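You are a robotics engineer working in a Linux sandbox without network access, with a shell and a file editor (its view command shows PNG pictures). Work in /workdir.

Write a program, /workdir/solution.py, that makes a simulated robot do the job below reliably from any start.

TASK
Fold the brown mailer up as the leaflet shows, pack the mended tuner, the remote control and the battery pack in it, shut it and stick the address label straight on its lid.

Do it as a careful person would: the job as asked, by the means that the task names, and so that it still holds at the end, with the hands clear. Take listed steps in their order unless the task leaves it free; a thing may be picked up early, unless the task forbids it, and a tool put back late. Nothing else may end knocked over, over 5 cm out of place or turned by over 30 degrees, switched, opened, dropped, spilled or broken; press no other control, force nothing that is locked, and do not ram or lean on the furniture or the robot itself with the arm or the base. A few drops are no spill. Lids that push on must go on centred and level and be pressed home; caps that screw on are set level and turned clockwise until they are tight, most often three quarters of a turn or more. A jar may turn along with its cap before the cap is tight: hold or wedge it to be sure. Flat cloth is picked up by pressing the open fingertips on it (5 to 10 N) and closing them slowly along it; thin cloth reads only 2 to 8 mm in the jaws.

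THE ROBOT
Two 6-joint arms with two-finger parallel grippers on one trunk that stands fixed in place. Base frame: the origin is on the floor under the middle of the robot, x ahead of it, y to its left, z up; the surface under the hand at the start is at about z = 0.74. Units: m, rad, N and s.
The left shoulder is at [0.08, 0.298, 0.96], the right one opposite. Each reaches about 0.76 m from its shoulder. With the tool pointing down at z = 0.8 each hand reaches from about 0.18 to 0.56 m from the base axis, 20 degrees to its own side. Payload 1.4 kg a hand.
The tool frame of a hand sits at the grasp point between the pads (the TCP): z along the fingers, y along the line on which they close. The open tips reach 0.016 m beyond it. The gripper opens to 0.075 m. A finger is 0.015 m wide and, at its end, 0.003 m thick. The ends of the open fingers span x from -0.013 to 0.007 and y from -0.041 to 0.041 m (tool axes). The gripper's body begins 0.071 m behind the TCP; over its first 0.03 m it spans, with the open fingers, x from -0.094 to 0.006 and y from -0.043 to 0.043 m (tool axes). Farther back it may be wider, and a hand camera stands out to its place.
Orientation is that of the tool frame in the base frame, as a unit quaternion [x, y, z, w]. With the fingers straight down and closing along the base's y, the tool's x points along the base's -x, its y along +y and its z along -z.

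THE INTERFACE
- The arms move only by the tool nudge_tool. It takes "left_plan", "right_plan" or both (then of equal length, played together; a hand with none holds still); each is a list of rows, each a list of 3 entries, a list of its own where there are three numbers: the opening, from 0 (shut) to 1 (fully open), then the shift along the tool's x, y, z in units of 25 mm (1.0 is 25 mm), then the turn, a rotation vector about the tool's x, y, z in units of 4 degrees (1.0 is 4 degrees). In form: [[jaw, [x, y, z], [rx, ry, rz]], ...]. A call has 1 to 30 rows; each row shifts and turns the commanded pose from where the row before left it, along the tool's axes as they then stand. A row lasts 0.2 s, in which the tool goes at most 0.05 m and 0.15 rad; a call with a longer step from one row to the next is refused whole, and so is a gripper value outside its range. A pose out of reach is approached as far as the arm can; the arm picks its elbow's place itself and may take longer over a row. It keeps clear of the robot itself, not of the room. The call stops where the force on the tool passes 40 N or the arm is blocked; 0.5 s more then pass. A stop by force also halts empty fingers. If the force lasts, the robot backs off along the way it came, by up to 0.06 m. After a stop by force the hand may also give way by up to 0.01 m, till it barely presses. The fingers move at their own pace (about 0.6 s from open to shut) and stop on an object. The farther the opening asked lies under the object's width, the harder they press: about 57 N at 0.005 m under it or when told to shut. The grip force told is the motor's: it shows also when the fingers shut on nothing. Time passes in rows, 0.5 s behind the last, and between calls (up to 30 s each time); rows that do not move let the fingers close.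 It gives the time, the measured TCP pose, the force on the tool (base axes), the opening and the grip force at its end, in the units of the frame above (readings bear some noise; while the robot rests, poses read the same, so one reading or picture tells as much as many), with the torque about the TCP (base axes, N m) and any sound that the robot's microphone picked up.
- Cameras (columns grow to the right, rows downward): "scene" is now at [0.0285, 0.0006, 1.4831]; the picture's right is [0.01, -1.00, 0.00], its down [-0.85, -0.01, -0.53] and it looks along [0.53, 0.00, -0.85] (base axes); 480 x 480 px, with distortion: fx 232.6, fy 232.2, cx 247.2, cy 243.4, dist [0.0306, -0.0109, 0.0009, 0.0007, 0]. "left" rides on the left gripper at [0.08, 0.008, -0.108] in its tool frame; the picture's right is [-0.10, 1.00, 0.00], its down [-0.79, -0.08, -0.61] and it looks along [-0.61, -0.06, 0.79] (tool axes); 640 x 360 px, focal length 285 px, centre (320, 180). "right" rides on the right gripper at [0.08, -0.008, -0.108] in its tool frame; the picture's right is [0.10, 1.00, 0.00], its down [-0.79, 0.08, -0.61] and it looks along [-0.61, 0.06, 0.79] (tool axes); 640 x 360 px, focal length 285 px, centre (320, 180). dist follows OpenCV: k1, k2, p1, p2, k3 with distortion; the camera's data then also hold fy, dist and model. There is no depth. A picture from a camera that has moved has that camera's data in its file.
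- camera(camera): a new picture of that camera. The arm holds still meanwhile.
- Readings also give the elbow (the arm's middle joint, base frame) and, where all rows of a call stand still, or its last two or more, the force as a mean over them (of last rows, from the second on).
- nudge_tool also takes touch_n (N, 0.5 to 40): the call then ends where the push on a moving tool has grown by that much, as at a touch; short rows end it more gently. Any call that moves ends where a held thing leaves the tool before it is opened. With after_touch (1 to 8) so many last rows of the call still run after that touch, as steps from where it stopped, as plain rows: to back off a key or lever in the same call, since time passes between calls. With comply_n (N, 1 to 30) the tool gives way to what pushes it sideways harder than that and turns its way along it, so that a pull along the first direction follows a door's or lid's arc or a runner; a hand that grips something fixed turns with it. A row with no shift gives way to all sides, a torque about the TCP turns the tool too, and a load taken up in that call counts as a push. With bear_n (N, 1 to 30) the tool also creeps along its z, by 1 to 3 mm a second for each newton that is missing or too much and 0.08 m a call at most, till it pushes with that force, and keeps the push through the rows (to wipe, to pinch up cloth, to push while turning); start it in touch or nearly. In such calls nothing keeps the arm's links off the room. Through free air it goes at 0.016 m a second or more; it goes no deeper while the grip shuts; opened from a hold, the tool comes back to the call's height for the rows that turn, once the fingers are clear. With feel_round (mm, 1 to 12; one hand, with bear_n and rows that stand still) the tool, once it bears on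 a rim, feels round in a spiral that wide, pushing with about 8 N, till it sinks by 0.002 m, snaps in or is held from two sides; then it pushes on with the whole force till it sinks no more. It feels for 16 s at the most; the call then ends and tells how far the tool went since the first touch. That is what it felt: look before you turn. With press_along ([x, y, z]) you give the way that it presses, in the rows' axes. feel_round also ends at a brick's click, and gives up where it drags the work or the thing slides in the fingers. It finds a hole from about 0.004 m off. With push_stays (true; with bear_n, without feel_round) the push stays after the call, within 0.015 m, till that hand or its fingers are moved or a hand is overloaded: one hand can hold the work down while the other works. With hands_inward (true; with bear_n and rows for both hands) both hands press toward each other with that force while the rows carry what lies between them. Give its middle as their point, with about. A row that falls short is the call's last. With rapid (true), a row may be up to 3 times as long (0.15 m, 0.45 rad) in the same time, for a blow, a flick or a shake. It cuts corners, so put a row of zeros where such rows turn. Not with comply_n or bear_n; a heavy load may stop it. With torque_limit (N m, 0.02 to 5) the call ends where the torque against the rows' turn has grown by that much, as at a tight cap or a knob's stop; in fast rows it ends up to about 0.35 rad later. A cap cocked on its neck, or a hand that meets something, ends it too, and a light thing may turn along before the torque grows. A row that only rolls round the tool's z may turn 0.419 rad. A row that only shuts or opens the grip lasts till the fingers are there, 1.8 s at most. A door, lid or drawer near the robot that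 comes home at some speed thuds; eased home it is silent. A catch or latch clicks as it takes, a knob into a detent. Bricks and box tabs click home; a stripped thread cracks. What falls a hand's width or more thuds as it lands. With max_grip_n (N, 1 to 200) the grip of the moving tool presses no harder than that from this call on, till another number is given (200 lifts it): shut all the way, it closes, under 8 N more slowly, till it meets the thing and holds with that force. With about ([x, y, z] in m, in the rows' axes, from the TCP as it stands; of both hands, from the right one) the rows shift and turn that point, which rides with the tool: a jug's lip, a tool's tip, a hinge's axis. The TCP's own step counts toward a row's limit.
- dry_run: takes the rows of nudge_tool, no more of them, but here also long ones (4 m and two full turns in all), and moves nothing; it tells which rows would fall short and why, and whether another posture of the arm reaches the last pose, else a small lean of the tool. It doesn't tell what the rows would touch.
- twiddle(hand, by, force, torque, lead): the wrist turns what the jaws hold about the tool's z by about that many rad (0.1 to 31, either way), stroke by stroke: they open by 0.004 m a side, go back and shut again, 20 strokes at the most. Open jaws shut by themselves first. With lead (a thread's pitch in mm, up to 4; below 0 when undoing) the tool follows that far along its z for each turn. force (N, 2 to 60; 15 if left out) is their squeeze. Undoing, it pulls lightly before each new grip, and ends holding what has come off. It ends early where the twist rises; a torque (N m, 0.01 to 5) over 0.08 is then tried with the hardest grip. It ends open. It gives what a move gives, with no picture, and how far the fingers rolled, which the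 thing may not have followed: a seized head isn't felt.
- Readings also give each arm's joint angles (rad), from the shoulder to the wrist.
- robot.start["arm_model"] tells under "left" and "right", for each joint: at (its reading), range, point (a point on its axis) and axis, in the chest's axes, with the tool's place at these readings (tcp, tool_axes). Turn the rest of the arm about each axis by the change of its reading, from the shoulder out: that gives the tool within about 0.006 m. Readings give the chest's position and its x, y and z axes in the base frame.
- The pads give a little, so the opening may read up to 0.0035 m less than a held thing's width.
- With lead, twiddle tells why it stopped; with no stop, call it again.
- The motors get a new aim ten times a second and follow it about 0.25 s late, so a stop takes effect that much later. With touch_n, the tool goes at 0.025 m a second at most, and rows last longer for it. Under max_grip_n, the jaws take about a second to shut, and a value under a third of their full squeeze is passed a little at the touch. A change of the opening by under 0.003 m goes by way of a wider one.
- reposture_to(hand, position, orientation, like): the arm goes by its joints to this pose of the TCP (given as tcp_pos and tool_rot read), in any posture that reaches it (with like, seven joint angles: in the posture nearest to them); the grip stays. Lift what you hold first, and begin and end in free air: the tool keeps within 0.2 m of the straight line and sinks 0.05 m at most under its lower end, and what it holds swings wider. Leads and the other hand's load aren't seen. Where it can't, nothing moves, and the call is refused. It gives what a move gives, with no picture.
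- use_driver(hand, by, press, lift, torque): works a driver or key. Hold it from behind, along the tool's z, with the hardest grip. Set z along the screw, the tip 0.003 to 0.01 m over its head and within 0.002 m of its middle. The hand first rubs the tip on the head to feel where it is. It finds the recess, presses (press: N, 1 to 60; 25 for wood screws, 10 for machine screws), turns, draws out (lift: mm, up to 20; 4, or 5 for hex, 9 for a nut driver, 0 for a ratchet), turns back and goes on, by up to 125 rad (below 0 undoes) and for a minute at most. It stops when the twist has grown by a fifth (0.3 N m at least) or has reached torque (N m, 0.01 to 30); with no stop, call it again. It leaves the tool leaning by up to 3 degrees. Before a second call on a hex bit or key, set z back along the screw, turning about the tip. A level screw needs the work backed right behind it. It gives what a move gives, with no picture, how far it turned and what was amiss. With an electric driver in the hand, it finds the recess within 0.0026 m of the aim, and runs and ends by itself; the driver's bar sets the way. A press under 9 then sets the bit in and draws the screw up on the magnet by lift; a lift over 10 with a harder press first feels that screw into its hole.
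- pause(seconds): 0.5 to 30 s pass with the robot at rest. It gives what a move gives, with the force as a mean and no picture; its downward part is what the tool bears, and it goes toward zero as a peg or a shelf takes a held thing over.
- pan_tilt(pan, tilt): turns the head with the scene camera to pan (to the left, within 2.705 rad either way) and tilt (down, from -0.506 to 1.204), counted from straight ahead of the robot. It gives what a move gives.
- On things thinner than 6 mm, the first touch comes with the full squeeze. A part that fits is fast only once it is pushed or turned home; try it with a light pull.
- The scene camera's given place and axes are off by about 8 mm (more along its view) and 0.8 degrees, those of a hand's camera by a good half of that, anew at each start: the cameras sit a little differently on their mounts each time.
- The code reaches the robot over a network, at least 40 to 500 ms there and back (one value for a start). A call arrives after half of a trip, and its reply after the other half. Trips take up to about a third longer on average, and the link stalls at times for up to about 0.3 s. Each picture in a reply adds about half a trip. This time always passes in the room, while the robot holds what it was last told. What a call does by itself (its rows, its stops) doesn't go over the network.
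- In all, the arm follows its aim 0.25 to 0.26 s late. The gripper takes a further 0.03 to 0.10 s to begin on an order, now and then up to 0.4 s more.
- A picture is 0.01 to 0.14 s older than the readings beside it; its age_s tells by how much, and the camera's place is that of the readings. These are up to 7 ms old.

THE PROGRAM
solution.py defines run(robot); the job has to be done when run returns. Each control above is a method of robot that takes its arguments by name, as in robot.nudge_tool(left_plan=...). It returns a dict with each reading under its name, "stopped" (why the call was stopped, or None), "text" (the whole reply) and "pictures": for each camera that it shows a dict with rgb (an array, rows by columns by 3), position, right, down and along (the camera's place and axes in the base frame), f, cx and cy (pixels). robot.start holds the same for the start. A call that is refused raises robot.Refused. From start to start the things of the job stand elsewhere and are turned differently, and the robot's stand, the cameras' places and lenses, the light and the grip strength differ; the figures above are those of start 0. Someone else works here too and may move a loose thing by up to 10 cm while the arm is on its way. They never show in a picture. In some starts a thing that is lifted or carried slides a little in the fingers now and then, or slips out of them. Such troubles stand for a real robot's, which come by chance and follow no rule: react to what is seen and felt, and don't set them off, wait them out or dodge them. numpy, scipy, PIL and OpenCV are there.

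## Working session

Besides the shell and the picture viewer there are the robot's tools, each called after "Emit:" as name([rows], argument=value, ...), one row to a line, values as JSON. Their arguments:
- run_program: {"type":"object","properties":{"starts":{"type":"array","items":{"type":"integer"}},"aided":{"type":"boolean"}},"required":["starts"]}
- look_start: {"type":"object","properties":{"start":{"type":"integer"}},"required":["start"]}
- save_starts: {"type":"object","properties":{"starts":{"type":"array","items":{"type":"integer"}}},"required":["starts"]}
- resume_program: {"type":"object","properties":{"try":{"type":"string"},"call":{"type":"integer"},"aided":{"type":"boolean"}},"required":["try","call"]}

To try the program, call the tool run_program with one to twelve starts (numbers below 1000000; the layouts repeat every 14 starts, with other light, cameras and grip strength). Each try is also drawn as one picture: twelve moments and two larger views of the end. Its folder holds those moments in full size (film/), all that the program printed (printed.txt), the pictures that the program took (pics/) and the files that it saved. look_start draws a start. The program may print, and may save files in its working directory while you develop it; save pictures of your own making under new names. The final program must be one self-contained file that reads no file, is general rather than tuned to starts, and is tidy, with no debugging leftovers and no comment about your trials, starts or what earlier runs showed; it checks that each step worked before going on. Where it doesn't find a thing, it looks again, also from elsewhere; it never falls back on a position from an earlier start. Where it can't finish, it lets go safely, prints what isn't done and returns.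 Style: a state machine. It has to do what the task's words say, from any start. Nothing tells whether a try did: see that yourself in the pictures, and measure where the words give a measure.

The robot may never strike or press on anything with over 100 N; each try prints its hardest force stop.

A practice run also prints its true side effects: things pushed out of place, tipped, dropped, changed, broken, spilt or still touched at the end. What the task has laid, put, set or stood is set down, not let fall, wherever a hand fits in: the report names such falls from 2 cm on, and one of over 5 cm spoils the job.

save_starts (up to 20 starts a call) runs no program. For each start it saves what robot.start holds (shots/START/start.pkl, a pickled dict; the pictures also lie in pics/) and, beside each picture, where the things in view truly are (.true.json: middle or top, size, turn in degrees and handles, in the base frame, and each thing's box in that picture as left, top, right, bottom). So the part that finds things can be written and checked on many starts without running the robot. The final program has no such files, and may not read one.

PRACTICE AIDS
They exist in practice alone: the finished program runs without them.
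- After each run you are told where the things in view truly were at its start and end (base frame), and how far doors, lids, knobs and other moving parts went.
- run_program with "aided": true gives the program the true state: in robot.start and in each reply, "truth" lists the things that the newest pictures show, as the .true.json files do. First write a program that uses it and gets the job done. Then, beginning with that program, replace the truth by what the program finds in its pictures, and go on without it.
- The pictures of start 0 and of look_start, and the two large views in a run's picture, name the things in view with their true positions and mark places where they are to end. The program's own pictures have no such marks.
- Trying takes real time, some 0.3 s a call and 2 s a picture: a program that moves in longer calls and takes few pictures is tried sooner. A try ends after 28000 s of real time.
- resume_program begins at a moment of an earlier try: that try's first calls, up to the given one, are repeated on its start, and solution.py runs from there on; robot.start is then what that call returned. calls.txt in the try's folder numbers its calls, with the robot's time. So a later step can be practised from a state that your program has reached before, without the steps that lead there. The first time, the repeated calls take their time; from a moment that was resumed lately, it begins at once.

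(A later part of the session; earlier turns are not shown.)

```bash
cd /workdir && cat src/j_lid.py src/k_label.py
```

```text
# ---------------------------------------------------------------- shutting the lid

SHUT = {"back": 88.5, "lid": 93, "tuck": 86, LEFT_WING: 90, RIGHT_WING: 90}


class Lid(Goods):
    def by_tuck(self, deg, jaw=0.0, out=0.0, down=0.0):
        """The left hand's pinch on its end of the tuck flap."""
        pose = self.on("tuck", {**self.folds, "tuck": deg}, (0.292 + out * sind(30), 0.064 + out * cosd(30), CARD / 2), ori(-120, 90, -90), jaw)
        return {self.left: pose.but(push=-down * Z)}

    def cup(self, arm, lid, v, ahead=0.036, behind=0.0, inward=0.0, closing=0.0):
        """The fingers round the lid's side edge, one behind the lid and one ahead of it, against the wing."""
        s = arm.side
        return self.on("lid", {"back": self.folds["back"], "lid": lid}, (0.212, s * v, (ahead - behind) / 2),
                       ori(-s * 106, 90, -s * 90), ahead + behind, (0, -s * inward, closing))

    def bend_lid_wings(self):
        """Each hand takes its wing; one holds the lid while the other bends its wing far in."""
        left, right = self.both

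        def wing(arm, deg, jaw=0.0, out=0.0, down=0.0):
            return {arm: self.by_wing(arm, self.folds["back"], self.folds["lid"], deg, 45, jaw, -down * Z, out, 0.216)}

        def as_they_stand(jaw, out=0.0):
            return {**wing(left, self.folds[LEFT_WING], jaw, out), **wing(right, self.folds[RIGHT_WING], jaw, out)}

        if self.folds[RIGHT_WING] < 35:
            self.move({right: self.at((-0.04, -0.22, 0.13), ori(0, 38), 0.04)}, speed=0.2)
            self.carry_tray(self.closing_place)
        self.move({arm: self.at((-0.01, arm.side * 0.23, 0.16), ori(-arm.side * 60, 45), 0.05) for arm in self.both}, speed=0.2)
        if min(self.folds[panel] for panel in WINGS) < 52:
            self.move(as_they_stand(0.05, 0.06), speed=0.15)
            self.locate("lid", *WINGS)
            self.move(as_they_stand(0.05, 0.05), as_they_stand(0.05), speed=0.08)
            self.grip(self.both, 0.0, 60, rest=5)
            require(all(holds(arm, ONE_CARD) for arm in self.both), "a wing is not between the fingers")
            self.folds.update(back=88, lid=6)
            self.box = Frame(self.closing_place.o + 0.022 * X, self.closing_place.yaw)
            self.move(*[{**wing(left, deg, down=2), **wing(right, 20, down=2)} for deg in (35, 70, 95, 125)], speed=0.06)
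            self.move(*[wing(left, deg, down=2) for deg in (95, 66)], *[wing(right, deg, down=2) for deg in (45, 70, 95, 125)], speed=0.06)
            self.folds.update(dict.fromkeys(WINGS, 62))
            self.move(wing(right, 95), as_they_stand(0.0), speed=0.08)
            self.grip(self.both, 0.03, rest=4)
            self.move(as_they_stand(0.03, 0.06))
            self.folds.update(back=86, lid=0)
        return "bend_tuck"

    def bend_tuck(self):
        left, right = self.both
        self.move({**self.by_tuck(self.folds["tuck"], 0.05, 0.07), right: self.cup(right, self.folds["lid"], 0.17)})
        self.locate("lid", "tuck", *WINGS)
        require(min(self.folds[panel] for panel in WINGS) > 45, "the lid's wings do not stay bent")
        if self.folds["tuck"] < 28:
            self.move(self.by_tuck(self.folds["tuck"], 0.05, 0.05), self.by_tuck(self.folds["tuck"], 0.05), speed=0.08)
            self.grip([left], 0.0, 60, rest=5)
            require(holds(left, ONE_CARD), "the tuck flap is not between the fingers")
            self.folds.update(back=88, lid=3)
            self.move(*[self.by_tuck(deg, down=3) for deg in np.linspace(self.folds["tuck"], 88, 5)], speed=0.06)
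            self.move(self.by_tuck(65, down=1), self.by_tuck(42), speed=0.08)
            self.grip([left], 0.03, rest=4)
            self.move(self.by_tuck(42, 0.03, 0.08))
            self.folds.update(back=86, lid=0, tuck=38)
        return "lower_lid"

    def lower_lid(self):
        """Both hands push the wings in and lower the lid till the wings are between the side walls; the right one then clamps its wing to the lid."""
        left, right = self.both

        def cups(lid, v, **more):
            return {arm: self.cup(arm, lid, v, **more) for arm in self.both}

        self.move(cups(self.folds["lid"], 0.165, behind=0.03))
        self.locate("lid", "tuck")
        require(self.folds["tuck"] > 22, "the tuck flap does not stay bent")
        lid = self.folds["lid"]
        self.move(cups(lid, 0.13, behind=0.03))
        self.move(cups(lid, 0.1, behind=0.03, inward=1), cups(lid, 0.082, behind=0.02, inward=2), cups(lid + 2, 0.07, behind=0.002, inward=3), speed=0.04)
        self.folds["back"] = 89
        self.move(*[cups(deg, 0.069, inward=3, closing=1.4) for deg in np.linspace(min(lid + 10, 50), 50, 4)], speed=0.04)
        self.move({right: self.cup(right, 50, 0.066, 0.004, -0.004, 3, 1.4)}, speed=0.02, rest=4, max_grip_n=60)
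        require(holds(right, (0.004, 0.012)), "the lid and its wing are not between the fingers")
        self.box = Frame(self.box.out((-0.012, 0, 0)), self.box.yaw)
        self.move({left: self.cup(left, 50, 0.1), right: self.cup(right, 50, 0.066, 0.004, -0.004).but(push=-1.5 * Z)}, {left: self.cup(left, 50, 0.15)}, speed=0.05)
        self.folds.update({"lid": 50, LEFT_WING: 86, RIGHT_WING: 172})
        return "tuck_in"

    def tuck_in(self):
        """The left fingers, astride the lid's front crease, fold the flap under and lead it in behind the front wall."""
        left, right = self.both

        def ridge(lid, tuck, on_flap, on_lid, load=0.0, flap_gap=0.0, lid_gap=0.0, down=0.0):
            folds = {"back": 90, "lid": lid, "tuck": tuck}
            a, b = folded("tuck", folds, (0.262 + on_flap, -0.02, -0.001 - flap_gap)), folded("lid", folds, (0.262 - on_lid, -0.02, -0.002 - lid_gap))
            force, span = load * 0.2 / on_flap * placement("tuck", folds)[0][:, 2], b - a
            R = rot(Y, -np.degrees(np.arctan2(span[2], span[0]))) @ ori(-90, 35)
            return {left: self.at((a + b) / 2, R, np.linalg.norm(span), force - down * Z),
                    right: self.cup(right, lid, 0.066, 0.004, -0.004).but(push=-self.box.R @ force * (1, 1, 0.6) - 1.5 * Z)}

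        self.move({left: self.at((-0.02, 0.15, 0.18), ori(-90, 60), 0.06)}, speed=0.15)
        self.locate("lid", LEFT_WING)
        require(self.folds["lid"] > 35 and self.folds[LEFT_WING] > 72, "the lid's wings are not between the side walls")
        self.folds["back"] = 89
        self.move(ridge(50, 38, 0.048, 0.015, 0, 0.02, 0.02), speed=0.15)
        self.move(ridge(50, 38, 0.048, 0.015, lid_gap=0.008), speed=0.05)
        self.move(ridge(50, 60, 0.048, 0.02, 0.5, lid_gap=0.008), ridge(50, 80, 0.046, 0.025, 0.9, lid_gap=0.008), speed=0.04)
        self.move(ridge(52, 100, 0.042, 0.032, 1.0), ridge(55, 120, 0.038, 0.035, 0.4), speed=0.04)
        self.move(ridge(68, 112, 0.038, 0.035, down=2), speed=0.04)
        self.move({right: self.cup(right, 68, 0.068, 0.016)}, rest=3)
        self.move({right: self.cup(right, 68, 0.14, 0.016)}, speed=0.06)
        self.move({left: ridge(69, 96, 0.03, 0.035)[left].but(jaw=0.058, push=-3 * Z)}, rest=3, max_grip_n=200)
        self.folds.update({"lid": 69, "tuck": 95, RIGHT_WING: 90})
        return "press_lid"

    def on_lid(self, deg, down=0.0, above=0.0):
        return {self.left: self.at(folded("lid", {"back": 90, "lid": deg}, (0.227, 0, -0.003)) + above * Z, ori(-90, 35), 0.06, -down * Z, 1)}

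    def press_lid(self):
        self.move(self.on_lid(80, 3), self.on_lid(90, 4), self.on_lid(90, 9), speed=0.03)
        self.move(self.on_lid(90), self.on_lid(90, above=0.03), speed=0.04)
        self.move({arm: self.at((-0.04, arm.side * 0.12, 0.16), ori(-arm.side * 50, 25), JAW_MAX) for arm in self.both})
        self.folds.update(SHUT)
        self.locate("lid")
        require(self.is_shut(), "the lid does not stay shut")
        return "finish_lid"

    def is_shut(self):
        return self.folds["back"] + self.folds["lid"] > 174

    def finish_lid(self):
        self.fast |= SHUT
        return "turn_parcel"

    def return_to_lid(self):
        self.move(self.on_lid(self.folds["lid"], above=0.05), speed=0.18)
        self.move(self.on_lid(self.folds["lid"]), speed=0.04)
        return "press_lid"

    def lift_lid(self):
        """A lid that has come down with its flap outside is lifted by the flap."""
        def under_flap(lid, v, gap):
            return {self.left: self.at(folded("tuck", {**self.folds, "lid": lid}, (0.305, v, CARD + gap)), ori(-90, 70))}

        lid = self.folds["lid"]
        self.move(under_flap(lid, 0.15, 0.012))
        self.move(under_flap(lid, 0.06, 0.012), under_flap(lid, 0.06, 0.003), under_flap(35, 0.06, 0.003), speed=0.05)
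        self.move(under_flap(42, 0.16, 0.012))
        self.folds["lid"] = 44
        return "assess"


# ---------------------------------------------------------------- the address label

FEEDER_TOP = TABLE + 0.075
LID_TOP = 0.078
LABEL_BEND = -0.0167  # from the label's middle to where it bends when its lip is lifted
LAID_PART = Thing("laid part of the label", 0.066, 0.1, 0.0, "white")
LABEL_PLACE = vec(0.002, -0.02, LID_TOP)


def by_lip(label, hand, deg, slope, jaw=0.0, by=(0, 0, 0), pull=0.0, radius=0.032):
    """The lower finger under a corner of a label's lip, which is lifted by deg; hand is 1 for the left corner and -1 for the right one."""
    R = label.R @ rot(Y, slope) @ ori(0, 90, 90 * hand)
    pad = vec(LABEL_BEND - radius * cosd(deg), 0.038 * hand, radius * sind(deg)) + jaw / 2 * vec(sind(slope), 0, cosd(slope))
    return Pose(label.out(pad + by) + 0.014 * R[:, 2], R, jaw, pull * label.R @ unit([0, -0.8 * hand, 1]))


class Label(Lid):
    peeled_from = None  # the label's frame on the feeder, while the right hand should be holding it
    label_corner, label_is_laid, label_is_straight = 1, False, False

    def turn_parcel(self):
        self.drag(self.labelling_place, 0.0, 0.07, LID_TOP)
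        self.park()
        return "press_label" if self.label_is_laid else "peel_label"

    def on_feeder(self, view, near):
        """The label's frame, its lip toward -u, or None if the feeder does not hold it."""
        frame, match = find_thing(view, LABEL, near, 0.12, 45)
        if match < 1.15:
            return None
        strip, black = np.mgrid[0.058:0.085:5j, -0.04:0.04:9j, 0:1].T[0], colour_layers(view)["black"]
        ways = [Frame(frame.o, wrap(frame.yaw + turn)) for turn in (0, 90, 180, 270) if abs(wrap(frame.yaw + turn)) < 75]
        return max(ways, key=lambda way: view.warp(way.out(strip), black).mean())

    def view_feeder(self, near):
        self.move({self.right: self.viewpoint(self.right, near.o + 0.04 * X, 0, -20, 0, 0.24)}, speed=0.18)
        return self.on_feeder(self.look(self.right), near)

    def peel_label(self):
        """The right hand scoops up a corner of the label's lip, pinches it and pulls it off aslant."""
        right = self.right
        label = self.view_feeder(self.seek(LABEL, right, FEEDER_TOP))
        require(label, "the label is not on its feeder")
        hand = self.label_corner = 1 if right.bearing(label.o) < label.yaw else -1
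        self.move({right: by_lip(label, hand, 10, 70, 0.04, (-0.03, 0, 0.05))}, speed=0.18, max_grip_n=200)
        self.move({right: by_lip(label, hand, 10, 70, 0.04, (-0.03, 0, 0.002))})
        self.move(*[{right: by_lip(label, hand, deg, 70, 0.04)} for deg in (14, 30, 45, 65)], speed=0.03)
        self.move({right: by_lip(label, hand, 70, 70)}, speed=0.02, rest=3)
        self.peeled_from = label
        for pull in (8, 10, 12, 14, 16, 18):
            self.move({right: by_lip(label, hand, 75, 75, pull=pull)}, speed=0.04)
            if np.linalg.norm(right.now.p - right.goal.p) > 0.045:
                break
        self.move({right: right.now.but(0.03 * Z)}, {right: by_lip(label, hand, 75, 75, by=(0, 0, 0.1))})
        return "lay_label"

    def check_feeder(self):
        """The fingers cannot feel the label, so the head looks whether it has left the feeder."""
        if find_thing(self.look(), LABEL, self.peeled_from, 0.04, 30)[1] < 1:
            return "lay_label"
        self.peeled_from = None
        return "peel_label"

    def on_label(self, u, v, z=0.0, jaw=0.0):
        return self.at(LABEL_PLACE + [u, v, z], ori(-75, 40), jaw)

    def lay_label(self):
        """The label is laid on the lid far edge first, straightened by sight and pressed on by the left hand."""
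        left, right = self.both

        def held(x, z):
            return {right: by_lip(aim, self.label_corner, 45, 45, by=(x, 0, z))}

        self.move({left: self.on_label(0.025, 0.07, 0.06, JAW_MAX)}, speed=0.2)
        self.locate()
        aim = Frame(self.box.out(LABEL_PLACE), self.box.yaw)
        self.move(held(0.0, 0.13), held(0.02, 0.08))
        self.move(*[held(x, z) for x, z in ((0.032, 0.056), (0.026, 0.046), (0.012, 0.032), (0.003, 0.016), (0, 0.003))], speed=0.03)
        wanted = Frame(aim.out(-LABEL_BEND * X), aim.yaw)
        for _ in range(4):
            seen, match = find_thing(self.look(left), LAID_PART, wanted, 0.03, 20)
            require(match > 0.7 or self.visits["check_feeder"], "the label is not in the fingers")
            if match < 0.7 or abs(seen.yaw - wanted.yaw) < 1.2 and np.linalg.norm(seen.o - wanted.o) < 0.006:
                break
            aim = Frame(wanted.out(seen.into(aim.o)), aim.yaw + wanted.yaw - seen.yaw)
            self.move(held(0, 0.003), speed=0.02)
        self.move({left: self.on_label(0.02, 0, 0.03)})
        self.peeled_from, self.label_is_laid = None, True
        self.hold_down(left, self.on_label(0.02, 0), 5)
        self.move({right: by_lip(aim, self.label_corner, 45, 45, 0.012, (0, 0, 0.004))}, speed=0.03, rest=3)
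        self.move({right: by_lip(aim, self.label_corner, 42, 45, 0.012, radius=0.064)}, speed=0.03)
        self.move({right: by_lip(aim, self.label_corner, 60, 55, 0.012, radius=0.104)})
        self.let_up(left)
        self.move({right: right.goal.but(vec(0, -0.1, 0.02))}, {right: self.parked(right)}, speed=0.2)
        return "press_label"

    def label_on_lid(self):
        """The label's frame on the lid as the left hand sees it, or None."""
        place = Frame(self.box.out(LABEL_PLACE), self.box.yaw)
        self.move({self.left: self.viewpoint(self.left, place.out((0, -0.04, 0)), -15, -10, 0, 0.24)})
        self.locate()
        frame, match = find_thing(self.look(self.left), LABEL, place, 0.06, 45)
        return frame if match > 1.1 else None

    def press_label(self):
        left, label = self.left, self.label_on_lid()
        require(label, "the label is not on the lid")
        for u, v in np.mgrid[0.033:-0.033:3j, -0.033:0.033:3j].reshape(2, -1).T:
            dab = Pose(label.out((u, v, 0)), self.box.R @ ori(-75, 35))
            self.move({left: dab.but(0.015 * Z)}, rest=0)
            self.move({left: dab}, {left: dab.but(push=-4 * Z)}, speed=0.03)
            self.move({left: dab}, {left: dab.but(0.015 * Z)}, rest=0)
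        label = self.label_on_lid()
        require(label, "the label did not stay on the lid")
        self.label_is_straight = abs(wrap(label.yaw - self.box.yaw, 90)) < 5
        self.park()
        return "done"
```

```bash
cd /workdir && cat src/dev.py src/exp60.py; cat sm.sh seg.sh ends.sh build.sh
```

```text
# ---------------------------------------------------------------- development helpers
import pickle, time, io, copy, traceback
_cks = open('cks.pkl', 'wb')
np.set_printoptions(precision=4, suppress=True, linewidth=220)
SHORT = {'front wall': 'F', 'back wall': 'B', 'lid': 'Lid', 'tuck flap': 'T', 'left front ear': 'lfe', 'right front ear': 'rfe', 'left back ear': 'lbe', 'right back ear': 'rbe',
         'left outer wall': 'lo', 'left wall top': 'lt', 'left inner wall': 'li', 'right outer wall': 'ro', 'right wall top': 'rt', 'right inner wall': 'ri', 'left lid wing': 'lw', 'right lid wing': 'rw'}
TR = {}
FRESH = set(); SEEN = set()
_log = open('log.txt', 'w')
_print = print
def print(*a):
    _print(*a, file=_log, flush=True)
def note(r):
    FRESH.clear()
    for t in r.get('truth') or []:
        TR[t['name']] = t; FRESH.add(t['name']); SEEN.add(t['name'])
    extra = [l for l in r['text'].split('\n') if not l.startswith(('t:', 'left_', 'right_', 'chest', 'head', 'left joints', 'right joints', 'taken', 'stops so far'))]
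    if extra: print('   !!', ' | '.join(extra)[:400])
_take = Body.take
def take(self, r):
    _take(self, r); note(r)
    for a in self.arms.values():
        if getattr(a, 'miss', 0) > 0.002: print('   !! miss', a.hand, round(a.miss * 1000), np.degrees(a.q_goal).round().astype(int)); a.miss = 0
    b = io.BytesIO(); keep = self.__dict__.pop('views', None); _P(b).dump((self, dict(TR), self.robot.n))
    if keep is not None: self.views = keep
    pickle.dump((self.robot.n, b.getvalue()), _cks); _cks.flush()
    if HALT and r['stopped'] and ('limit' in r['text'] or 'blocked' in r['text']): show(self, 'HALT'); raise SystemExit
HALT = False
Body.take = take
def true_box():
    t = TR['brown mailer']
    return vec(*t['centre'][:2], 0.74), rot(Z, t['yaw'] + 90)
def show(b, tag='', who='lr'):
    t = TR['brown mailer']; o, R = b.box.o, b.box.R
    s = ' '.join(f"{v}={TR['brown mailer ' + k]['now']:.0f}" for k, v in SHORT.items() if 'brown mailer ' + k in FRESH and abs(TR['brown mailer ' + k]['now'] - SHOWN.get(k, 0)) > 1.2 and not SHOWN.update({k: TR['brown mailer ' + k]['now']}))
    f = lambda v: '(' + ','.join(f'{round(x * 1000)}' for x in v) + ')'
    print(f"#{b.robot.n} {tag}: {f(t['centre'][:2])}y{t['yaw'] + 90:.0f}{' t%d' % t['tilt'] if t['tilt'] else ''} {s} |", ' '.join(f"{a.hand[0]}e{f(R.T @ (a.now.p - a.goal.p))}F{f(R.T @ a.force / 1000)}" + (f'w{a.width * 1000:.1f}' if 0.0005 < a.width < 0.015 else '') for a in b.arms.values() if a.hand[0] in who))
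SHOWN = {}
class Spy:
    def __init__(s, robot): s.r = robot; s.n = 0; s.start = robot.start; s.Refused = robot.Refused; note(robot.start)
    def __getattr__(s, k):
        def f(**kw):
            s.n += 1
            r = getattr(s.r, k)(**kw)
            if k == 'camera': note(r)
            return r
        return f
class _P(pickle.Pickler):
    def persistent_id(s, o):
        if isinstance(o, Spy): return 'robot'
        if isinstance(o, type) and o.__module__ == Spy.__module__ and globals().get(o.__name__) is o: return o.__name__
def freeze(o, name):
    with open(name, 'wb') as f: _P(f).dump(o)
def thaw(name, robot=None):
    u = pickle.Unpickler.__new__(type('U', (pickle.Unpickler,), {'persistent_load': lambda s, k: robot if k == 'robot' else globals()[k]}))
    u.__init__(open(name, 'rb') if isinstance(name, str) else io.BytesIO(name)); return u.load()
def ck(j, name):
    freeze((j, dict(TR), j.robot.n), f'ck_{name}.pkl'); print(f'## checkpoint {name}: call {j.robot.n} t {j.reply["t"]}')
def stored(path, call):
    f = open(f'/workdir/runs/{path}/cks.pkl', 'rb'); got = None
    while f.peek(1):
        n, b = pickle.load(f)
        if n <= call: got = b
    return got
def resume(robot, path, call=None):
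    spy = Spy(robot); fresh = dict(TR)
    j, tr, spy.n = thaw(stored(path, call) if call else '/workdir/runs/' + path + '.pkl', spy); TR.update(tr); TR.update(fresh)
    spy.n = call or spy.n
    if hasattr(type(robot), 'adopt'): robot.adopt(j)
    return j
def retrack(j):
    if hasattr(type(j.robot.r),'adopt'): return
    t=TR['brown mailer']
    if not hasattr(j,'bias'): j.bias=(j.box.o[:2]-t['centre'][:2],j.box.yaw-t['yaw'])
    j.box=Frame([*(j.bias[0]+t['centre'][:2]),TABLE],j.bias[1]+t['yaw'])

import sys
_move = Body.move
def move(self, *keys, **kw):
    fr = sys._getframe(1)
    while fr.f_code.co_name in ('move', 'grip'): fr = fr.f_back
    try: _move(self, *keys, **kw)
    finally:
        if self.box is not None and TR: show(self, f'{fr.f_code.co_name}+{fr.f_lineno - fr.f_code.co_firstlineno}', ''.join(a.hand[0] for a in self.both if any(a in k for k in keys)))
Body.move = move
def mocked(j): return hasattr(type(j.robot.r), 'adopt')
def true_name(k):
    n, s = (k, 0) if isinstance(k, str) else k
    return 'brown mailer ' + {0: '', 1: 'left ', -1: 'right '}[s] + {'front': 'front wall', 'back': 'back wall', 'tuck': 'tuck flap', 'outer': 'outer wall', 'top': 'wall top', 'inner': 'inner wall', 'wing': 'lid wing'}.get(n, n)
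_data = open('looks.pkl', 'wb')
_track, _match = track_mailer, Bench.match_mailer
def match_mailer(j, reach, guesses):
    global track_mailer
    if mocked(j): return
    fr = sys._getframe(1)
    if fr.f_code.co_name == 'locate': fr = fr.f_back
    tag = f'{fr.f_code.co_name}+{fr.f_lineno - fr.f_code.co_firstlineno}'; SEEN.clear(); first = []
    loose = tuple(k for k in reach if reach[k] > 6)
    def track_mailer(views, frame, folds, reach):
        t0 = time.process_time(); B, f, q = _track(views, frame, folds, reach); t0 = time.process_time() - t0
        if not first:
            first.append(1); views = [copy.copy(v) for v in views]
            for v in views: v.rgb = cv2.imencode('.jpg', v.rgb, [cv2.IMWRITE_JPEG_QUALITY, 97])[1]; v.robot = None
            b = io.BytesIO(); _P(b).dump((j, views, loose, {k: TR[k] for k in SEEN})); pickle.dump((j.robot.n, tag, b.getvalue()), _data); _data.flush()
        s = ''
        if 'brown mailer' in SEEN:
            t = TR['brown mailer']; T = Frame([*(t['centre'][:2] + j.bias[0]), TABLE], t['yaw'] + j.bias[1])
            s = 'err(%.0f,%.0f,%.1f) ' % (*T.into(B.o)[:2] * 1e3, B.yaw - T.yaw)
        tf = {k: TR[true_name(k)]['now'] for k in f if true_name(k) in SEEN}
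        print(f'   LOOK#{j.robot.n} {tag} q{q:.2f} {t0:.1f}s mv(%.0f,%.0f,%.0f)' % (*frame.into(B.o)[:2] * 1e3, B.yaw - frame.yaw), s + ' '.join(f"{SHORT[true_name(k)[13:]]}={f[k]:.0f}" + (f'/{tf[k]:.0f}' if k in tf else '') for k in f if k in loose and k in reach or k in ('back', 'lid', 'tuck', *WINGS) and abs(f[k] - tf.get(k, folds[k])) > 4))
        return B, f, q
    _match(j, reach, guesses)
Bench.match_mailer = match_mailer
_places = Job.choose_places
def choose_places(j):
    _places(j); print('PLAN', j.flat_place.o[:2].round(3), [np.degrees(a.offset).round(1) for a in j.both if not mocked(j)])
    if TR: t = TR['brown mailer']; j.bias = (j.box.o[:2] - t['centre'][:2], j.box.yaw - t['yaw']); print('bias', j.bias)
Job.choose_places = choose_places
_parking = Job.plan_parking
def plan_parking(j, thing, *zones):
    t0 = time.process_time(); f = j.goods[thing]
    r = _parking(j, thing, *zones)
    if not r: print('PLAN fails', thing.name, f.o, f.yaw, f'{time.process_time() - t0:.0f}s'); return
    print('PLAN', thing.name, f.o[:2].round(2), round(wrap(f.yaw, 180)), r[0], '->', r[1].o[:2].round(2), round(r[1].yaw), f'{time.process_time() - t0:.0f}s'); return r
Job.plan_parking = plan_parking
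_find = find_thing
def find_thing(view, thing, near, *a):
    F, m = _find(view, thing, near, *a); t = TR.get(thing.name) if thing.name in FRESH else None
    print(f'   FIND {thing.name[:6]} {getattr(getattr(view, "arm", 0), "hand", "scene")} m{m:.2f}', (F.o[:2] * 1e3).round(), f'{F.yaw:.1f}',
          'err(%.0f,%.0f,%.1f) z%.3f t%d' % (*(F.o[:2] - t['centre'][:2]) * 1e3, wrap(F.yaw - t['yaw'], 90), t['centre'][2], t['tilt']) if t else '')
    return F, m
COUNT = {}
def machine(j, state, until=()):
    global holds, STATE
    if mocked(j):
        holds = lambda *a: True
        globals()['require'] = lambda *a: None
        Body.clicks = property(lambda s: s.robot.n, lambda s, v: None)
    while state not in (*until, 'done'):
        print(f'## {state} call {j.robot.n} t {j.reply["t"]:.0f}', time.strftime('%H:%M:%S'))
        STATE = state; state = j.step(state)
        if state in ('release', 'give_up'):
            print('## FAILED', STATE); j.look(); j.look(j.left); j.look(j.right)
        if state == 'release' and (j.failures.total() > DEV_FAILS or j.reply['t'] > DEV_TIME) or j.reply['t'] > DEV_TIME + 350 and STATE != 'give_up' and state != 'done': state = 'give_up'
    print(f'## {state} call {j.robot.n} t {j.reply["t"]:.0f}', time.strftime('%H:%M:%S'), dict(j.failures), list(j.left_undone()))
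DEV_FAILS, DEV_TIME = 3, 1100
def pick(robot, *points):
    for path, call in points:
        TR.clear(); j = resume(robot, path, call)
        if abs(j.reply['t'] - robot.start['t']) < 0.3: return j
    raise SystemExit('no checkpoint at %f' % robot.start['t'])
def run(robot):
    machine(Job(Spy(robot)),'survey',('done',))
#!/bin/bash
# sm.sh : failures of the last batch
n=${RUN:-$(ls -d /workdir/runs/* | tail -1 | xargs basename | cut -d_ -f1)}
for r in /workdir/runs/${n}_*; do s=${r##*start}; echo "== $s (L$((s%14))) $(grep '^## done' $r/log.txt | cut -d'{' -f1 | cut -c9-) $(grep '^## done' $r/log.txt | grep -o '\[.\{0,45\}')"; awk '/^#[0-9]/{c=$1} /^[a-z_]+: /{print "  ",c,$0}' $r/log.txt | cut -c1-130; done
f () 
{ 
    awk -v a="$2" -v b="$3" '/^#[0-9]/{n=substr($1,2)+0} /LOOK#/{split($1,x,"#");n=x[2]+0} n>=a&&n<=b' runs/$1/log.txt | cut -c1-185
}
f "$@"
#!/bin/bash
n=${RUN:-$(ls -d /workdir/runs/* | tail -1 | xargs basename | cut -d_ -f1)}
for r in /workdir/runs/${n}_*; do echo "== $(basename $r): $(grep '^## [a-z]' $r/log.txt | tail -1)"; tail -${1:-8} $r/log.txt | cut -c1-200; done
cat src/[a-z]_*.py src/dev.py src/$1.py > solution.py
```

```bash
cd /workdir && for s in 29 31 37 33; do echo "=== $s"; awk '/^## hold_right_ears/{c++} c==1&&/^## raise_side/{exit} c==1' runs/099_start$s/log.txt | grep -v fold_ear | cut -c1-150; done
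```

```text
=== 29
## hold_right_ears call 222 t 390 11:36:51
#247 hold_right_ears+5: (439,38)y5  | re(-2,-1,-1)F(-3,-3,0)
   LOOK#251 hold_right_ears+6 q0.36 0.5s mv(3,0,-1) err(3,1,-0.5) B=67/65
#252 hold_right_ears+7: (439,38)y5  | re(-2,-1,-4)F(-1,-1,2)
#253 hold_right_ears+8: (439,38)y5 rfe=86 rbe=84 | re(0,-5,-3)F(-2,-3,2)w6.2
#254 hold_right_ears+9: (439,38)y5  | re(1,-3,-1)F(2,1,10)w6.2
#255 hold_right_ears+10: (434,40)y7 Lid=-3 rbe=82 | le(2,0,1)F(-1,0,-2)
#256 hold_right_ears+11: (434,40)y7  | le(-2,0,0)F(0,0,-2)
## square_back_wall call 256 t 444 11:38:49
#257 square_back_wall+7: (434,40)y7 B=63 | le(-2,0,-4)F(-6,-2,0)
   LOOK#261 square_back_wall+8 q0.43 0.6s mv(-7,1,3) err(0,-1,0.3) F=91/91 B=63/63
#262 square_back_wall+10: (435,40)y7  | le(-1,1,-4)F(-5,-1,0)
   !! stopped in row 12 (left hand): the held thing left the tool; the commanded pose is now the measured one
#266 square_back_wall+11: (429,42)y10 t2 B=69 rfe=89 lw=8 | le(12,8,-8)F(7,4,-2)w6.2
   LOOK#270 square_back_wall+14 q0.34 2.7s mv(-4,1,3) err(-0,-3,1.0) B=79/70 Lid=2/16 lw=-3/8
   !! stopped in row 1 (left hand): the held thing left the tool; the commanded pose is now the measured one
#274 square_back_wall+17: (429,42)y10 t3 F=92 B=80 | le(14,9,-5)F(5,3,-3)w6.2
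   LOOK#278 square_back_wall+14 q0.33 0.5s mv(-3,5,-1) err(-3,2,-1.0) B=83/80 lw=-3/7
#279 square_back_wall+17: (428,42)y11 t3 B=82 ro=2 | le(19,9,-3)F(8,5,-3)w6.4
   LOOK#283 square_back_wall+14 q0.32 2.2s mv(-4,-0,0) err(-4,2,-1.6) B=86/82 lw=-5/7 rw=-4/0
#284 square_back_wall+17: (426,43)y11 t4  | le(22,11,-3)F(8,5,-3)w6.7
   !! stopped in row 4 (left hand): the held thing left the tool; the commanded pose is now the measured one
#288 square_back_wall+18: (416,40)y12 F=89 B=92 rbe=86 ro=0 lw=1 | re(-3,-3,-2)F(0,-2,11)w6.2
#289 square_back_wall+19: (417,39)y12 rfe=93 rbe=92 | re(-4,1,-3)F(-2,-2,12)w2.2
#290 square_back_wall+21: (417,39)y12  | le(-3,-1,-2)F(3,0,-2) re(-4,1,-3)F(-2,-1,12)w2.2
#291 square_back_wall+22: (417,39)y12  | le(-2,0,-2)F(-3,1,0)
   LOOK#295 square_back_wall+23 q0.42 0.5s mv(-8,-2,3) err(-2,1,0.5) F=91/89 B=91/92
=== 31
## hold_right_ears call 169 t 289 11:34:37
#194 hold_right_ears+5: (438,-40)y0  | re(-2,0,-3)F(-3,-2,0)
   LOOK#198 hold_right_ears+6 q0.36 0.5s mv(-0,2,-1) err(-0,1,-1.3) B=67/67
#199 hold_right_ears+7: (438,-40)y-1  | re(-4,-1,-6)F(1,0,3)
#200 hold_right_ears+8: (438,-40)y0 B=66 rfe=87 rbe=86 | re(-2,-3,-5)F(-2,-3,2)w6.0
#201 hold_right_ears+9: (438,-40)y0 B=64 | re(4,-2,1)F(2,1,10)w6.0
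#202 hold_right_ears+10: (434,-37)y2 rfe=85 rbe=83 | le(0,3,-4)F(0,-1,-3)
#203 hold_right_ears+11: (434,-37)y2 Lid=-2 | le(0,0,0)F(-2,-1,-2)
## square_back_wall call 203 t 334 11:36:41
#204 square_back_wall+7: (434,-37)y2  | le(0,1,-4)F(-6,-1,0)
   LOOK#208 square_back_wall+8 q0.43 0.6s mv(-4,3,3) err(-0,1,-0.4) F=91/91 B=63/64
#209 square_back_wall+10: (434,-37)y2  | le(-1,2,-6)F(-5,0,0)
   !! stopped in row 12 (left hand): the held thing left the tool; the commanded pose is now the measured one
   !! stopped in row 5 (right hand): the held thing left the tool; the commanded pose is now the measured one
#216 square_back_wall+11: (429,-34)y5 t2 B=70 rfe=88 lw=9 | le(10,11,-8)F(7,3,-2)w6.0
   LOOK#220 square_back_wall+14 q0.37 0.5s mv(-6,0,2) err(-2,-1,-1.6) B=78/70 Lid=4 T=2 lw=-1/9 rw=-6/-0
#221 square_back_wall+17: (426,-33)y6 t3 F=92 B=73 rbe=81 ro=2 | le(20,13,-4)F(7,4,0)w6.2
   LOOK#225 square_back_wall+14 q0.38 0.4s mv(-4,0,1) err(-3,-3,-2.0) B=76/73 Lid=11 lw=0/10
#226 square_back_wall+17: (421,-31)y9 t4 B=76 | le(32,17,0)F(9,5,0)w6.6
   LOOK#230 square_back_wall+14 q0.35 0.4s mv(-7,6,2) err(-5,1,-2.5) B=75/76 Lid=16 lw=1/10
#231 square_back_wall+17: (416,-30)y11 t5 B=78 rfe=90 rbe=80 | le(44,19,2)F(10,5,-2)w7.0
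   !! stopped in row 5 (left hand): the held thing left the tool; the commanded pose is now the measured one
#235 square_back_wall+18: (399,-44)y13 t1 B=92 rfe=94 rbe=90 lw=0 | re(-5,-7,-3)F(-2,-2,11)w6.2
#236 square_back_wall+19: (401,-41)y12 t1 rbe=92 lw=4 | re(-6,-3,-4)F(-6,-5,14)w2.4
#237 square_back_wall+21: (401,-41)y12 Lid=4 ro=1 lw=2 | le(-2,1,-3)F(0,1,2) re(-6,-2,-3)F(-3,-3,14)w2.2
#238 square_back_wall+22: (401,-41)y12  | le(-1,1,-1)F(-3,1,1)
   LOOK#242 square_back_wall+23 q0.39 0.5s mv(-18,-8,6) err(-2,1,0.2) F=94/92 B=89/92 Lid=8
=== 37
## hold_right_ears call 144 t 253 11:33:36
   !! miss right 9 [16 86 24 40 48 21]
   !! miss right 7 [18 85 24 42 48 22]
#170 hold_right_ears+5: (451,119)y15  | re(-2,2,-2)F(-5,-3,-1)
   LOOK#174 hold_right_ears+6 q0.39 0.4s mv(3,-1,-1) err(5,0,-0.0) B=71/69
#175 hold_right_ears+7: (451,119)y15  | re(-3,0,-5)F(0,1,3)
#176 hold_right_ears+8: (451,120)y16 B=64 rfe=83 rbe=80 | re(0,-5,-1)F(-4,-3,2)w7.0
#177 hold_right_ears+9: (451,120)y16 F=89 B=62 rbe=83 | re(1,-2,0)F(2,0,10)w7.0
#178 hold_right_ears+10: (447,121)y18 rfe=81 rbe=80 | le(4,1,2)F(1,-1,-2)
#179 hold_right_ears+11: (447,121)y18  | le(-2,-1,0)F(-1,0,-2)
## square_back_wall call 179 t 304 11:36:05
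#180 square_back_wall+7: (447,121)y18  | le(-2,1,-3)F(-6,-2,1)
   LOOK#185 square_back_wall+8 q0.37 0.6s mv(-5,3,4) err(3,0,0.6) F=89/89 B=63/62
#186 square_back_wall+10: (447,121)y18  | le(-1,0,-2)F(-6,-1,1)
   !! stopped in row 12 (left hand): the held thing left the tool; the commanded pose is now the measured one
#190 square_back_wall+11: (443,121)y19 F=87 B=84 Lid=-3 rfe=88 rbe=87 lw=4 | le(3,5,-7)F(5,2,-2)w5.4
   LOOK#194 square_back_wall+14 q0.44 0.6s mv(-5,-1,2) err(2,-2,1.0) B=85/84
#195 square_back_wall+17: (442,121)y20 B=88 rfe=87 rbe=86 | le(3,4,-4)F(5,3,-1)w5.7
   LOOK#199 square_back_wall+14 q0.44 0.5s mv(-2,1,0) err(1,-1,1.4) B=87/88
#200 square_back_wall+17: (441,122)y21 t1  | le(5,4,-3)F(5,3,-1)w5.9
   LOOK#204 square_back_wall+14 q0.44 0.4s mv(-1,0,-0) err(0,-2,0.2) B=85/88 Lid=1/-3 lw=0/5
#205 square_back_wall+17: (440,122)y21 t1 Lid=-2 rbe=84 | le(12,4,-3)F(7,4,-1)w5.9
   !! stopped in row 3 (right hand): the held thing left the tool; the commanded pose is now the measured one
#209 square_back_wall+18: (438,120)y22 t1 B=92 Lid=-5 rbe=88 lw=1 | re(1,5,0)F(-3,1,10)w6.2
#210 square_back_wall+19: (438,120)y23 t1 rfe=91 rbe=90 | re(0,5,0)F(-4,-1,11)w2.2
#211 square_back_wall+21: (438,120)y23  | le(-1,-2,0)F(4,0,-1) re(0,6,-1)F(-4,0,12)w2.2
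#212 square_back_wall+22: (438,120)y23  | le(-1,0,-2)F(-4,-1,0)
   LOOK#216 square_back_wall+23 q0.38 0.6s mv(-2,3,1) err(2,1,0.6) F=83/88 B=90/92
=== 33
## hold_right_ears call 181 t 278 11:34:59
#206 hold_right_ears+5: (442,-41)y0  | re(0,-1,-2)F(-3,-3,-1)
   LOOK#210 hold_right_ears+6 q0.45 0.5s mv(0,0,-1) err(1,-0,-0.5) B=66/66
#211 hold_right_ears+7: (442,-41)y0  | re(-5,-3,-7)F(0,-1,2)
#212 hold_right_ears+8: (442,-41)y0 B=62 rfe=85 rbe=84 | re(0,-3,-2)F(-1,-1,2)w7.2
#213 hold_right_ears+9: (442,-41)y0  | re(-2,-5,-2)F(2,-1,11)w7.2
#214 hold_right_ears+10: (442,-40)y0 rbe=82 | le(4,0,0)F(-1,-1,-2)
#215 hold_right_ears+11: (442,-40)y0  | le(0,1,1)F(-1,0,-3)
## square_back_wall call 215 t 322 11:37:28
#216 square_back_wall+7: (442,-40)y0  | le(-2,0,-7)F(-4,-1,0)
   LOOK#220 square_back_wall+8 q0.38 0.6s mv(-1,5,0) err(0,3,-0.1) F=92/92 B=63/62
#221 square_back_wall+10: (442,-40)y0  | le(-2,2,-6)F(-8,-2,1)
#222 square_back_wall+11: (441,-40)y1 B=88 lw=2 | le(2,3,-6)F(5,1,-1)w4.9
   LOOK#226 square_back_wall+14 q0.44 0.4s mv(-0,-3,0) err(1,0,-0.6) B=89/88 lw=-7/2
#227 square_back_wall+18: (441,-40)y1  | re(-3,-4,-3)F(-2,0,11)w7.2
#228 square_back_wall+19: (443,-40)y-1 rfe=87 rbe=87 lw=6 | re(-3,-2,-2)F(-1,0,13)w2.3
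#229 square_back_wall+21: (443,-40)y-1 lw=4 | le(-1,-1,-3)F(6,2,-2) re(-4,-1,-4)F(-3,-1,14)w2.3
#230 square_back_wall+22: (443,-40)y-1  | le(-1,1,-2)F(-5,0,0)
   LOOK#234 square_back_wall+23 q0.48 0.6s mv(2,1,-2) err(1,1,-0.2) F=91/91 B=88 lw=-5/4
```

```bash
cd /workdir && for s in 37 34; do echo "=== $s"; awk '/^## set_back_wall/{c++} c==1&&/^## (hold_right|release)/{exit} c==1' runs/099_start$s/log.txt | cut -c1-160; done; bash seg.sh 099_start37 145 170
```

```text
=== 37
## set_back_wall call 105 t 184 11:30:39
#106 set_back_wall+10: (356,114)y-2  | re(-1,-1,-2)F(-5,1,-1)
   LOOK#110 set_back_wall+11 q0.45 0.5s mv(0,-0,0) err(-0,-0,0.8) B=85/84
#111 set_back_wall+12: (355,114)y-2  | re(-3,1,-1)F(2,0,2)
#112 set_back_wall+13: (351,115)y-2 B=83 | re(-2,2,-2)F(-5,-1,1)w2.2
#113 set_back_wall+15: (349,114)y-1 B=75 Lid=5 lw=0 | le(1,0,0)F(-3,-2,0)w2.2 re(-1,0,-5)F(-3,1,2)w2.2
#114 set_back_wall+18: (388,111)y6 B=70 Lid=8 | le(-2,0,-2)F(-4,-2,0)w2.2 re(-6,1,-6)F(-6,2,0)w2.2
   LOOK#118 set_back_wall+20 q0.41 0.5s mv(-18,1,-0) err(0,-1,0.2) B=71/70
#119 set_back_wall+21: (382,112)y5 lbe=-3 rbe=-3 | le(-4,2,-3)F(2,2,2)w2.2 re(-8,2,-3)F(-1,-2,5)w2.2
   !! miss left 25 [  -6   23  111   54   42 -112]
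#120 set_back_wall+22: (394,102)y7 t4 Lid=-35 rbe=-6 ro=4 lw=-16 rw=3 | le(-6,-13,7)F(-4,3,5)w2.2 re(1,-13,-12)F(-3,-3,5)w2.2
   !! miss left 20 [ -11   47   77   82   32 -109]
#121 set_back_wall+23: (396,110)y6 Lid=-14 lbe=-1 rbe=-1 ro=0 lw=-7 rw=1 | le(-1,1,-1)F(-3,0,2)w2.2 re(-2,0,-3)F(-6,1,1)w2.2
   !! miss left 6 [ -10   55   62   82   31 -102]
#122 set_back_wall+25: (423,108)y6 B=79 Lid=2 lw=-4 | le(-6,0,0)F(-7,-2,1)w2.2 re(-6,1,-4)F(-5,0,2)w2.2
   !! miss left 4 [-10  56  60  82  30 -95]
#123 set_back_wall+26: (440,109)y4 Lid=-1 rw=-1 | le(-4,1,-1)F(-4,-1,0)
   !! miss left 10 [-10  10 115  48  50 -75]
#124 set_back_wall+27: (441,109)y4 B=83 | le(-1,1,1)F(4,2,0)
## raise_front_wall call 124 t 220 11:32:17
#125 raise_front_wall+15: (441,110)y4  | le(-2,1,0)F(3,-1,2)
   LOOK#129 raise_front_wall+16 q0.41 0.6s mv(-0,-1,-2) err(1,0,0.4) F=3/0 B=84/83
   !! miss right 9 [ 27  61  24  68  46 -47]
#130 raise_front_wall+20: (451,138)y4 t18 B=80 Lid=-6 lfe=1 rfe=1 rw=4 | re(2,3,9)F(-1,-1,-3)w2.2
#131 raise_front_wall+21: (452,137)y3 t19  | le(-4,3,-3)F(1,0,2)
#132 raise_front_wall+22: (452,137)y3 t19 lo=2 | le(-5,3,-5)F(0,-1,3)
   !! miss right 6 [ 16  55  63  39  24 -57]
#133 raise_front_wall+23: (458,122)y-4 t7 B=94 Lid=-8 ro=2 rw=-7 | le(-10,5,-9)F(1,1,2) re(-1,0,-5)F(5,-1,9)w2.2
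#134 raise_front_wall+24: (463,123)y-6 t2 F=29 B=90 rw=-9 | le(0,2,4)F(-1,0,4)w5.7
#135 raise_front_wall+26: (468,121)y-8 F=78 Lid=-9 lo=0 ro=1 rw=-11 | le(18,-5,18)F(-5,2,16)w4.6
#136 raise_front_wall+28: (468,121)y-8 B=71 rw=1 | re(-2,0,-3)F(-10,0,0)
#137 raise_front_wall+29: (468,121)y-8  | re(0,2,-2)F(5,1,-1)
   LOOK#141 raise_front_wall+31 q0.35 0.6s mv(23,9,-11) err(-3,-1,1.7) F=81/78 B=67/72
#142 slide+8: (451,118)y14 F=82 B=68 | le(28,-9,20)F(3,1,5)w2.4
#143 bear_on+2: (451,118)y14  | le(26,-8,19)F(-1,4,15)w2.4
#144 bear_on+3: (451,118)y15 F=88 | le(8,0,1)F(-4,2,8)w2.4
=== 34
## set_back_wall call 135 t 263 11:32:17
#136 set_back_wall+10: (332,105)y-1 B=81 lw=3 rw=-1 | re(-1,0,-3)F(-5,1,0)
   LOOK#140 set_back_wall+11 q0.41 0.4s mv(-10,-3,-2) err(-1,1,0.1) B=81/81
#141 set_back_wall+12: (332,105)y-1  | re(-3,0,-2)F(0,-1,2)
#142 set_back_wall+13: (330,106)y-1  | re(-2,1,-4)F(-4,0,0)w2.2
#143 set_back_wall+15: (327,103)y-1 B=75 lw=1 rw=2 | le(-1,5,-4)F(-4,-1,1)w2.2 re(2,-2,-6)F(-4,0,2)w1.9
#144 set_back_wall+18: (397,105)y6 t1 B=70 Lid=8 rw=1 | le(-3,4,-5)F(-4,-2,0)w2.2 re(-1,-1,-4)F(-2,1,1)w1.9
   LOOK#148 set_back_wall+20 q0.38 0.5s mv(-14,-1,0) err(-1,1,0.2) B=71/70
#149 set_back_wall+21: (396,102)y6 lbe=-5 rbe=-5 | le(-4,3,-5)F(1,5,4)w2.2 re(0,-5,-4)F(0,-5,6)w2.2
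   !! miss left 26 [  -3   22  113   48   44 -112]
#150 set_back_wall+22: (404,94)y10 t4 lbe=-3 ro=4 lw=-17 rw=6 | le(-10,-8,4)F(-5,2,4)w2.2 re(7,-18,-14)F(-4,-3,6)w2.2
   !! miss left 21 [  -9   46   78   79   33 -111]
#151 set_back_wall+23: (408,102)y7 Lid=-13 lbe=-1 rbe=-1 ro=0 lw=-7 rw=2 | le(-1,2,-4)F(-5,-4,1)w1.9 re(2,-4,-6)F(-6,2,2)w1.9
   !! miss left 4 [  -8   55   61   82   33 -106]
#152 set_back_wall+25: (448,102)y8 t1 B=88 Lid=-6 lw=-6 | le(-3,3,-3)F(-7,0,0)w1.9 re(-5,-4,-19)F(0,0,0)w1.9
#153 set_back_wall+26: (446,104)y8 t2 Lid=-10 ro=2 lw=-3 | le(-3,1,-3)F(7,1,-1)
   !! miss left 7 [ -8   8 116  45  53 -77]
#154 set_back_wall+27: (446,105)y8 t2 B=92 | le(-3,1,0)F(3,2,0)
## raise_front_wall call 154 t 303 11:34:14
#155 raise_front_wall+15: (447,105)y7 t2  | le(-2,3,-1)F(4,-1,0)
   LOOK#159 raise_front_wall+16 q0.40 0.6s mv(3,-7,1) err(1,-3,0.3) F=1/0 B=89/92 rw=-3/2
   !! miss right 21 [ 25  63  24  68  43 -48]
#160 raise_front_wall+20: (457,133)y3 t16 B=87 lfe=2 rfe=1 ro=0 rw=4 | re(-5,1,-1)F(-2,-1,-2)w1.9
#161 raise_front_wall+21: (458,133)y3 t16  | le(-4,5,-4)F(1,1,2)
#162 raise_front_wall+22: (458,133)y3 t16  | le(-4,3,-4)F(1,0,3)
   !! miss right 19 [ 15  76  24  71  22 -66]
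#163 raise_front_wall+23: (474,108)y-6 t4 B=102 Lid=-18 ro=2 rw=-11 | le(-7,8,-10)F(1,-1,0) re(2,-4,-4)F(-7,-1,4)w1.9
#164 raise_front_wall+24: (476,109)y-7 t1 B=98 Lid=-16 | le(-5,5,-5)F(0,0,4)
raise_front_wall: the front wall is not between the fingers
## FAILED raise_front_wall
#145 fold_ear+7: (451,118)y15  | re(1,2,4)F(4,1,-2)
   LOOK#149 fold_ear+8 q0.40 0.5s mv(10,5,8) err(1,-1,-0.4) B=67/68
#150 fold_ear+9: (451,118)y15  | re(-1,0,-2)F(-4,0,2)
#151 fold_ear+10: (451,119)y15 rfe=172 | re(8,-5,-1)F(4,-1,3)
#152 fold_ear+11: (451,119)y15 rfe=93 | re(-2,0,-1)F(4,1,-3)
   LOOK#156 fold_ear+13 q0.42 0.4s mv(0,-0,1) err(1,-2,0.5) rfe=95/93
   !! miss right 9 [16 86 24 40 48 21]
#157 fold_ear+7: (451,119)y15  | re(0,-8,10)F(-7,-5,4)
   LOOK#162 fold_ear+8 q0.38 0.4s mv(2,-2,-0) err(3,-4,0.5) B=67/68
   !! miss right 7 [18 85 24 42 48 22]
#163 fold_ear+9: (451,119)y15 rbe=3 | re(-6,-5,-10)F(2,0,-2)
#164 fold_ear+10: (451,119)y15 B=71 rbe=116 | re(2,0,2)F(2,-1,2)
#165 fold_ear+11: (451,119)y15 B=69 rbe=59 | re(-3,1,1)F(-9,0,2)
   LOOK#169 fold_ear+13 q0.42 0.4s mv(-1,5,0) err(2,1,0.7) rbe=61/59
#170 hold_right_ears+5: (451,119)y15  | re(-2,2,-2)F(-5,-3,-1)
```

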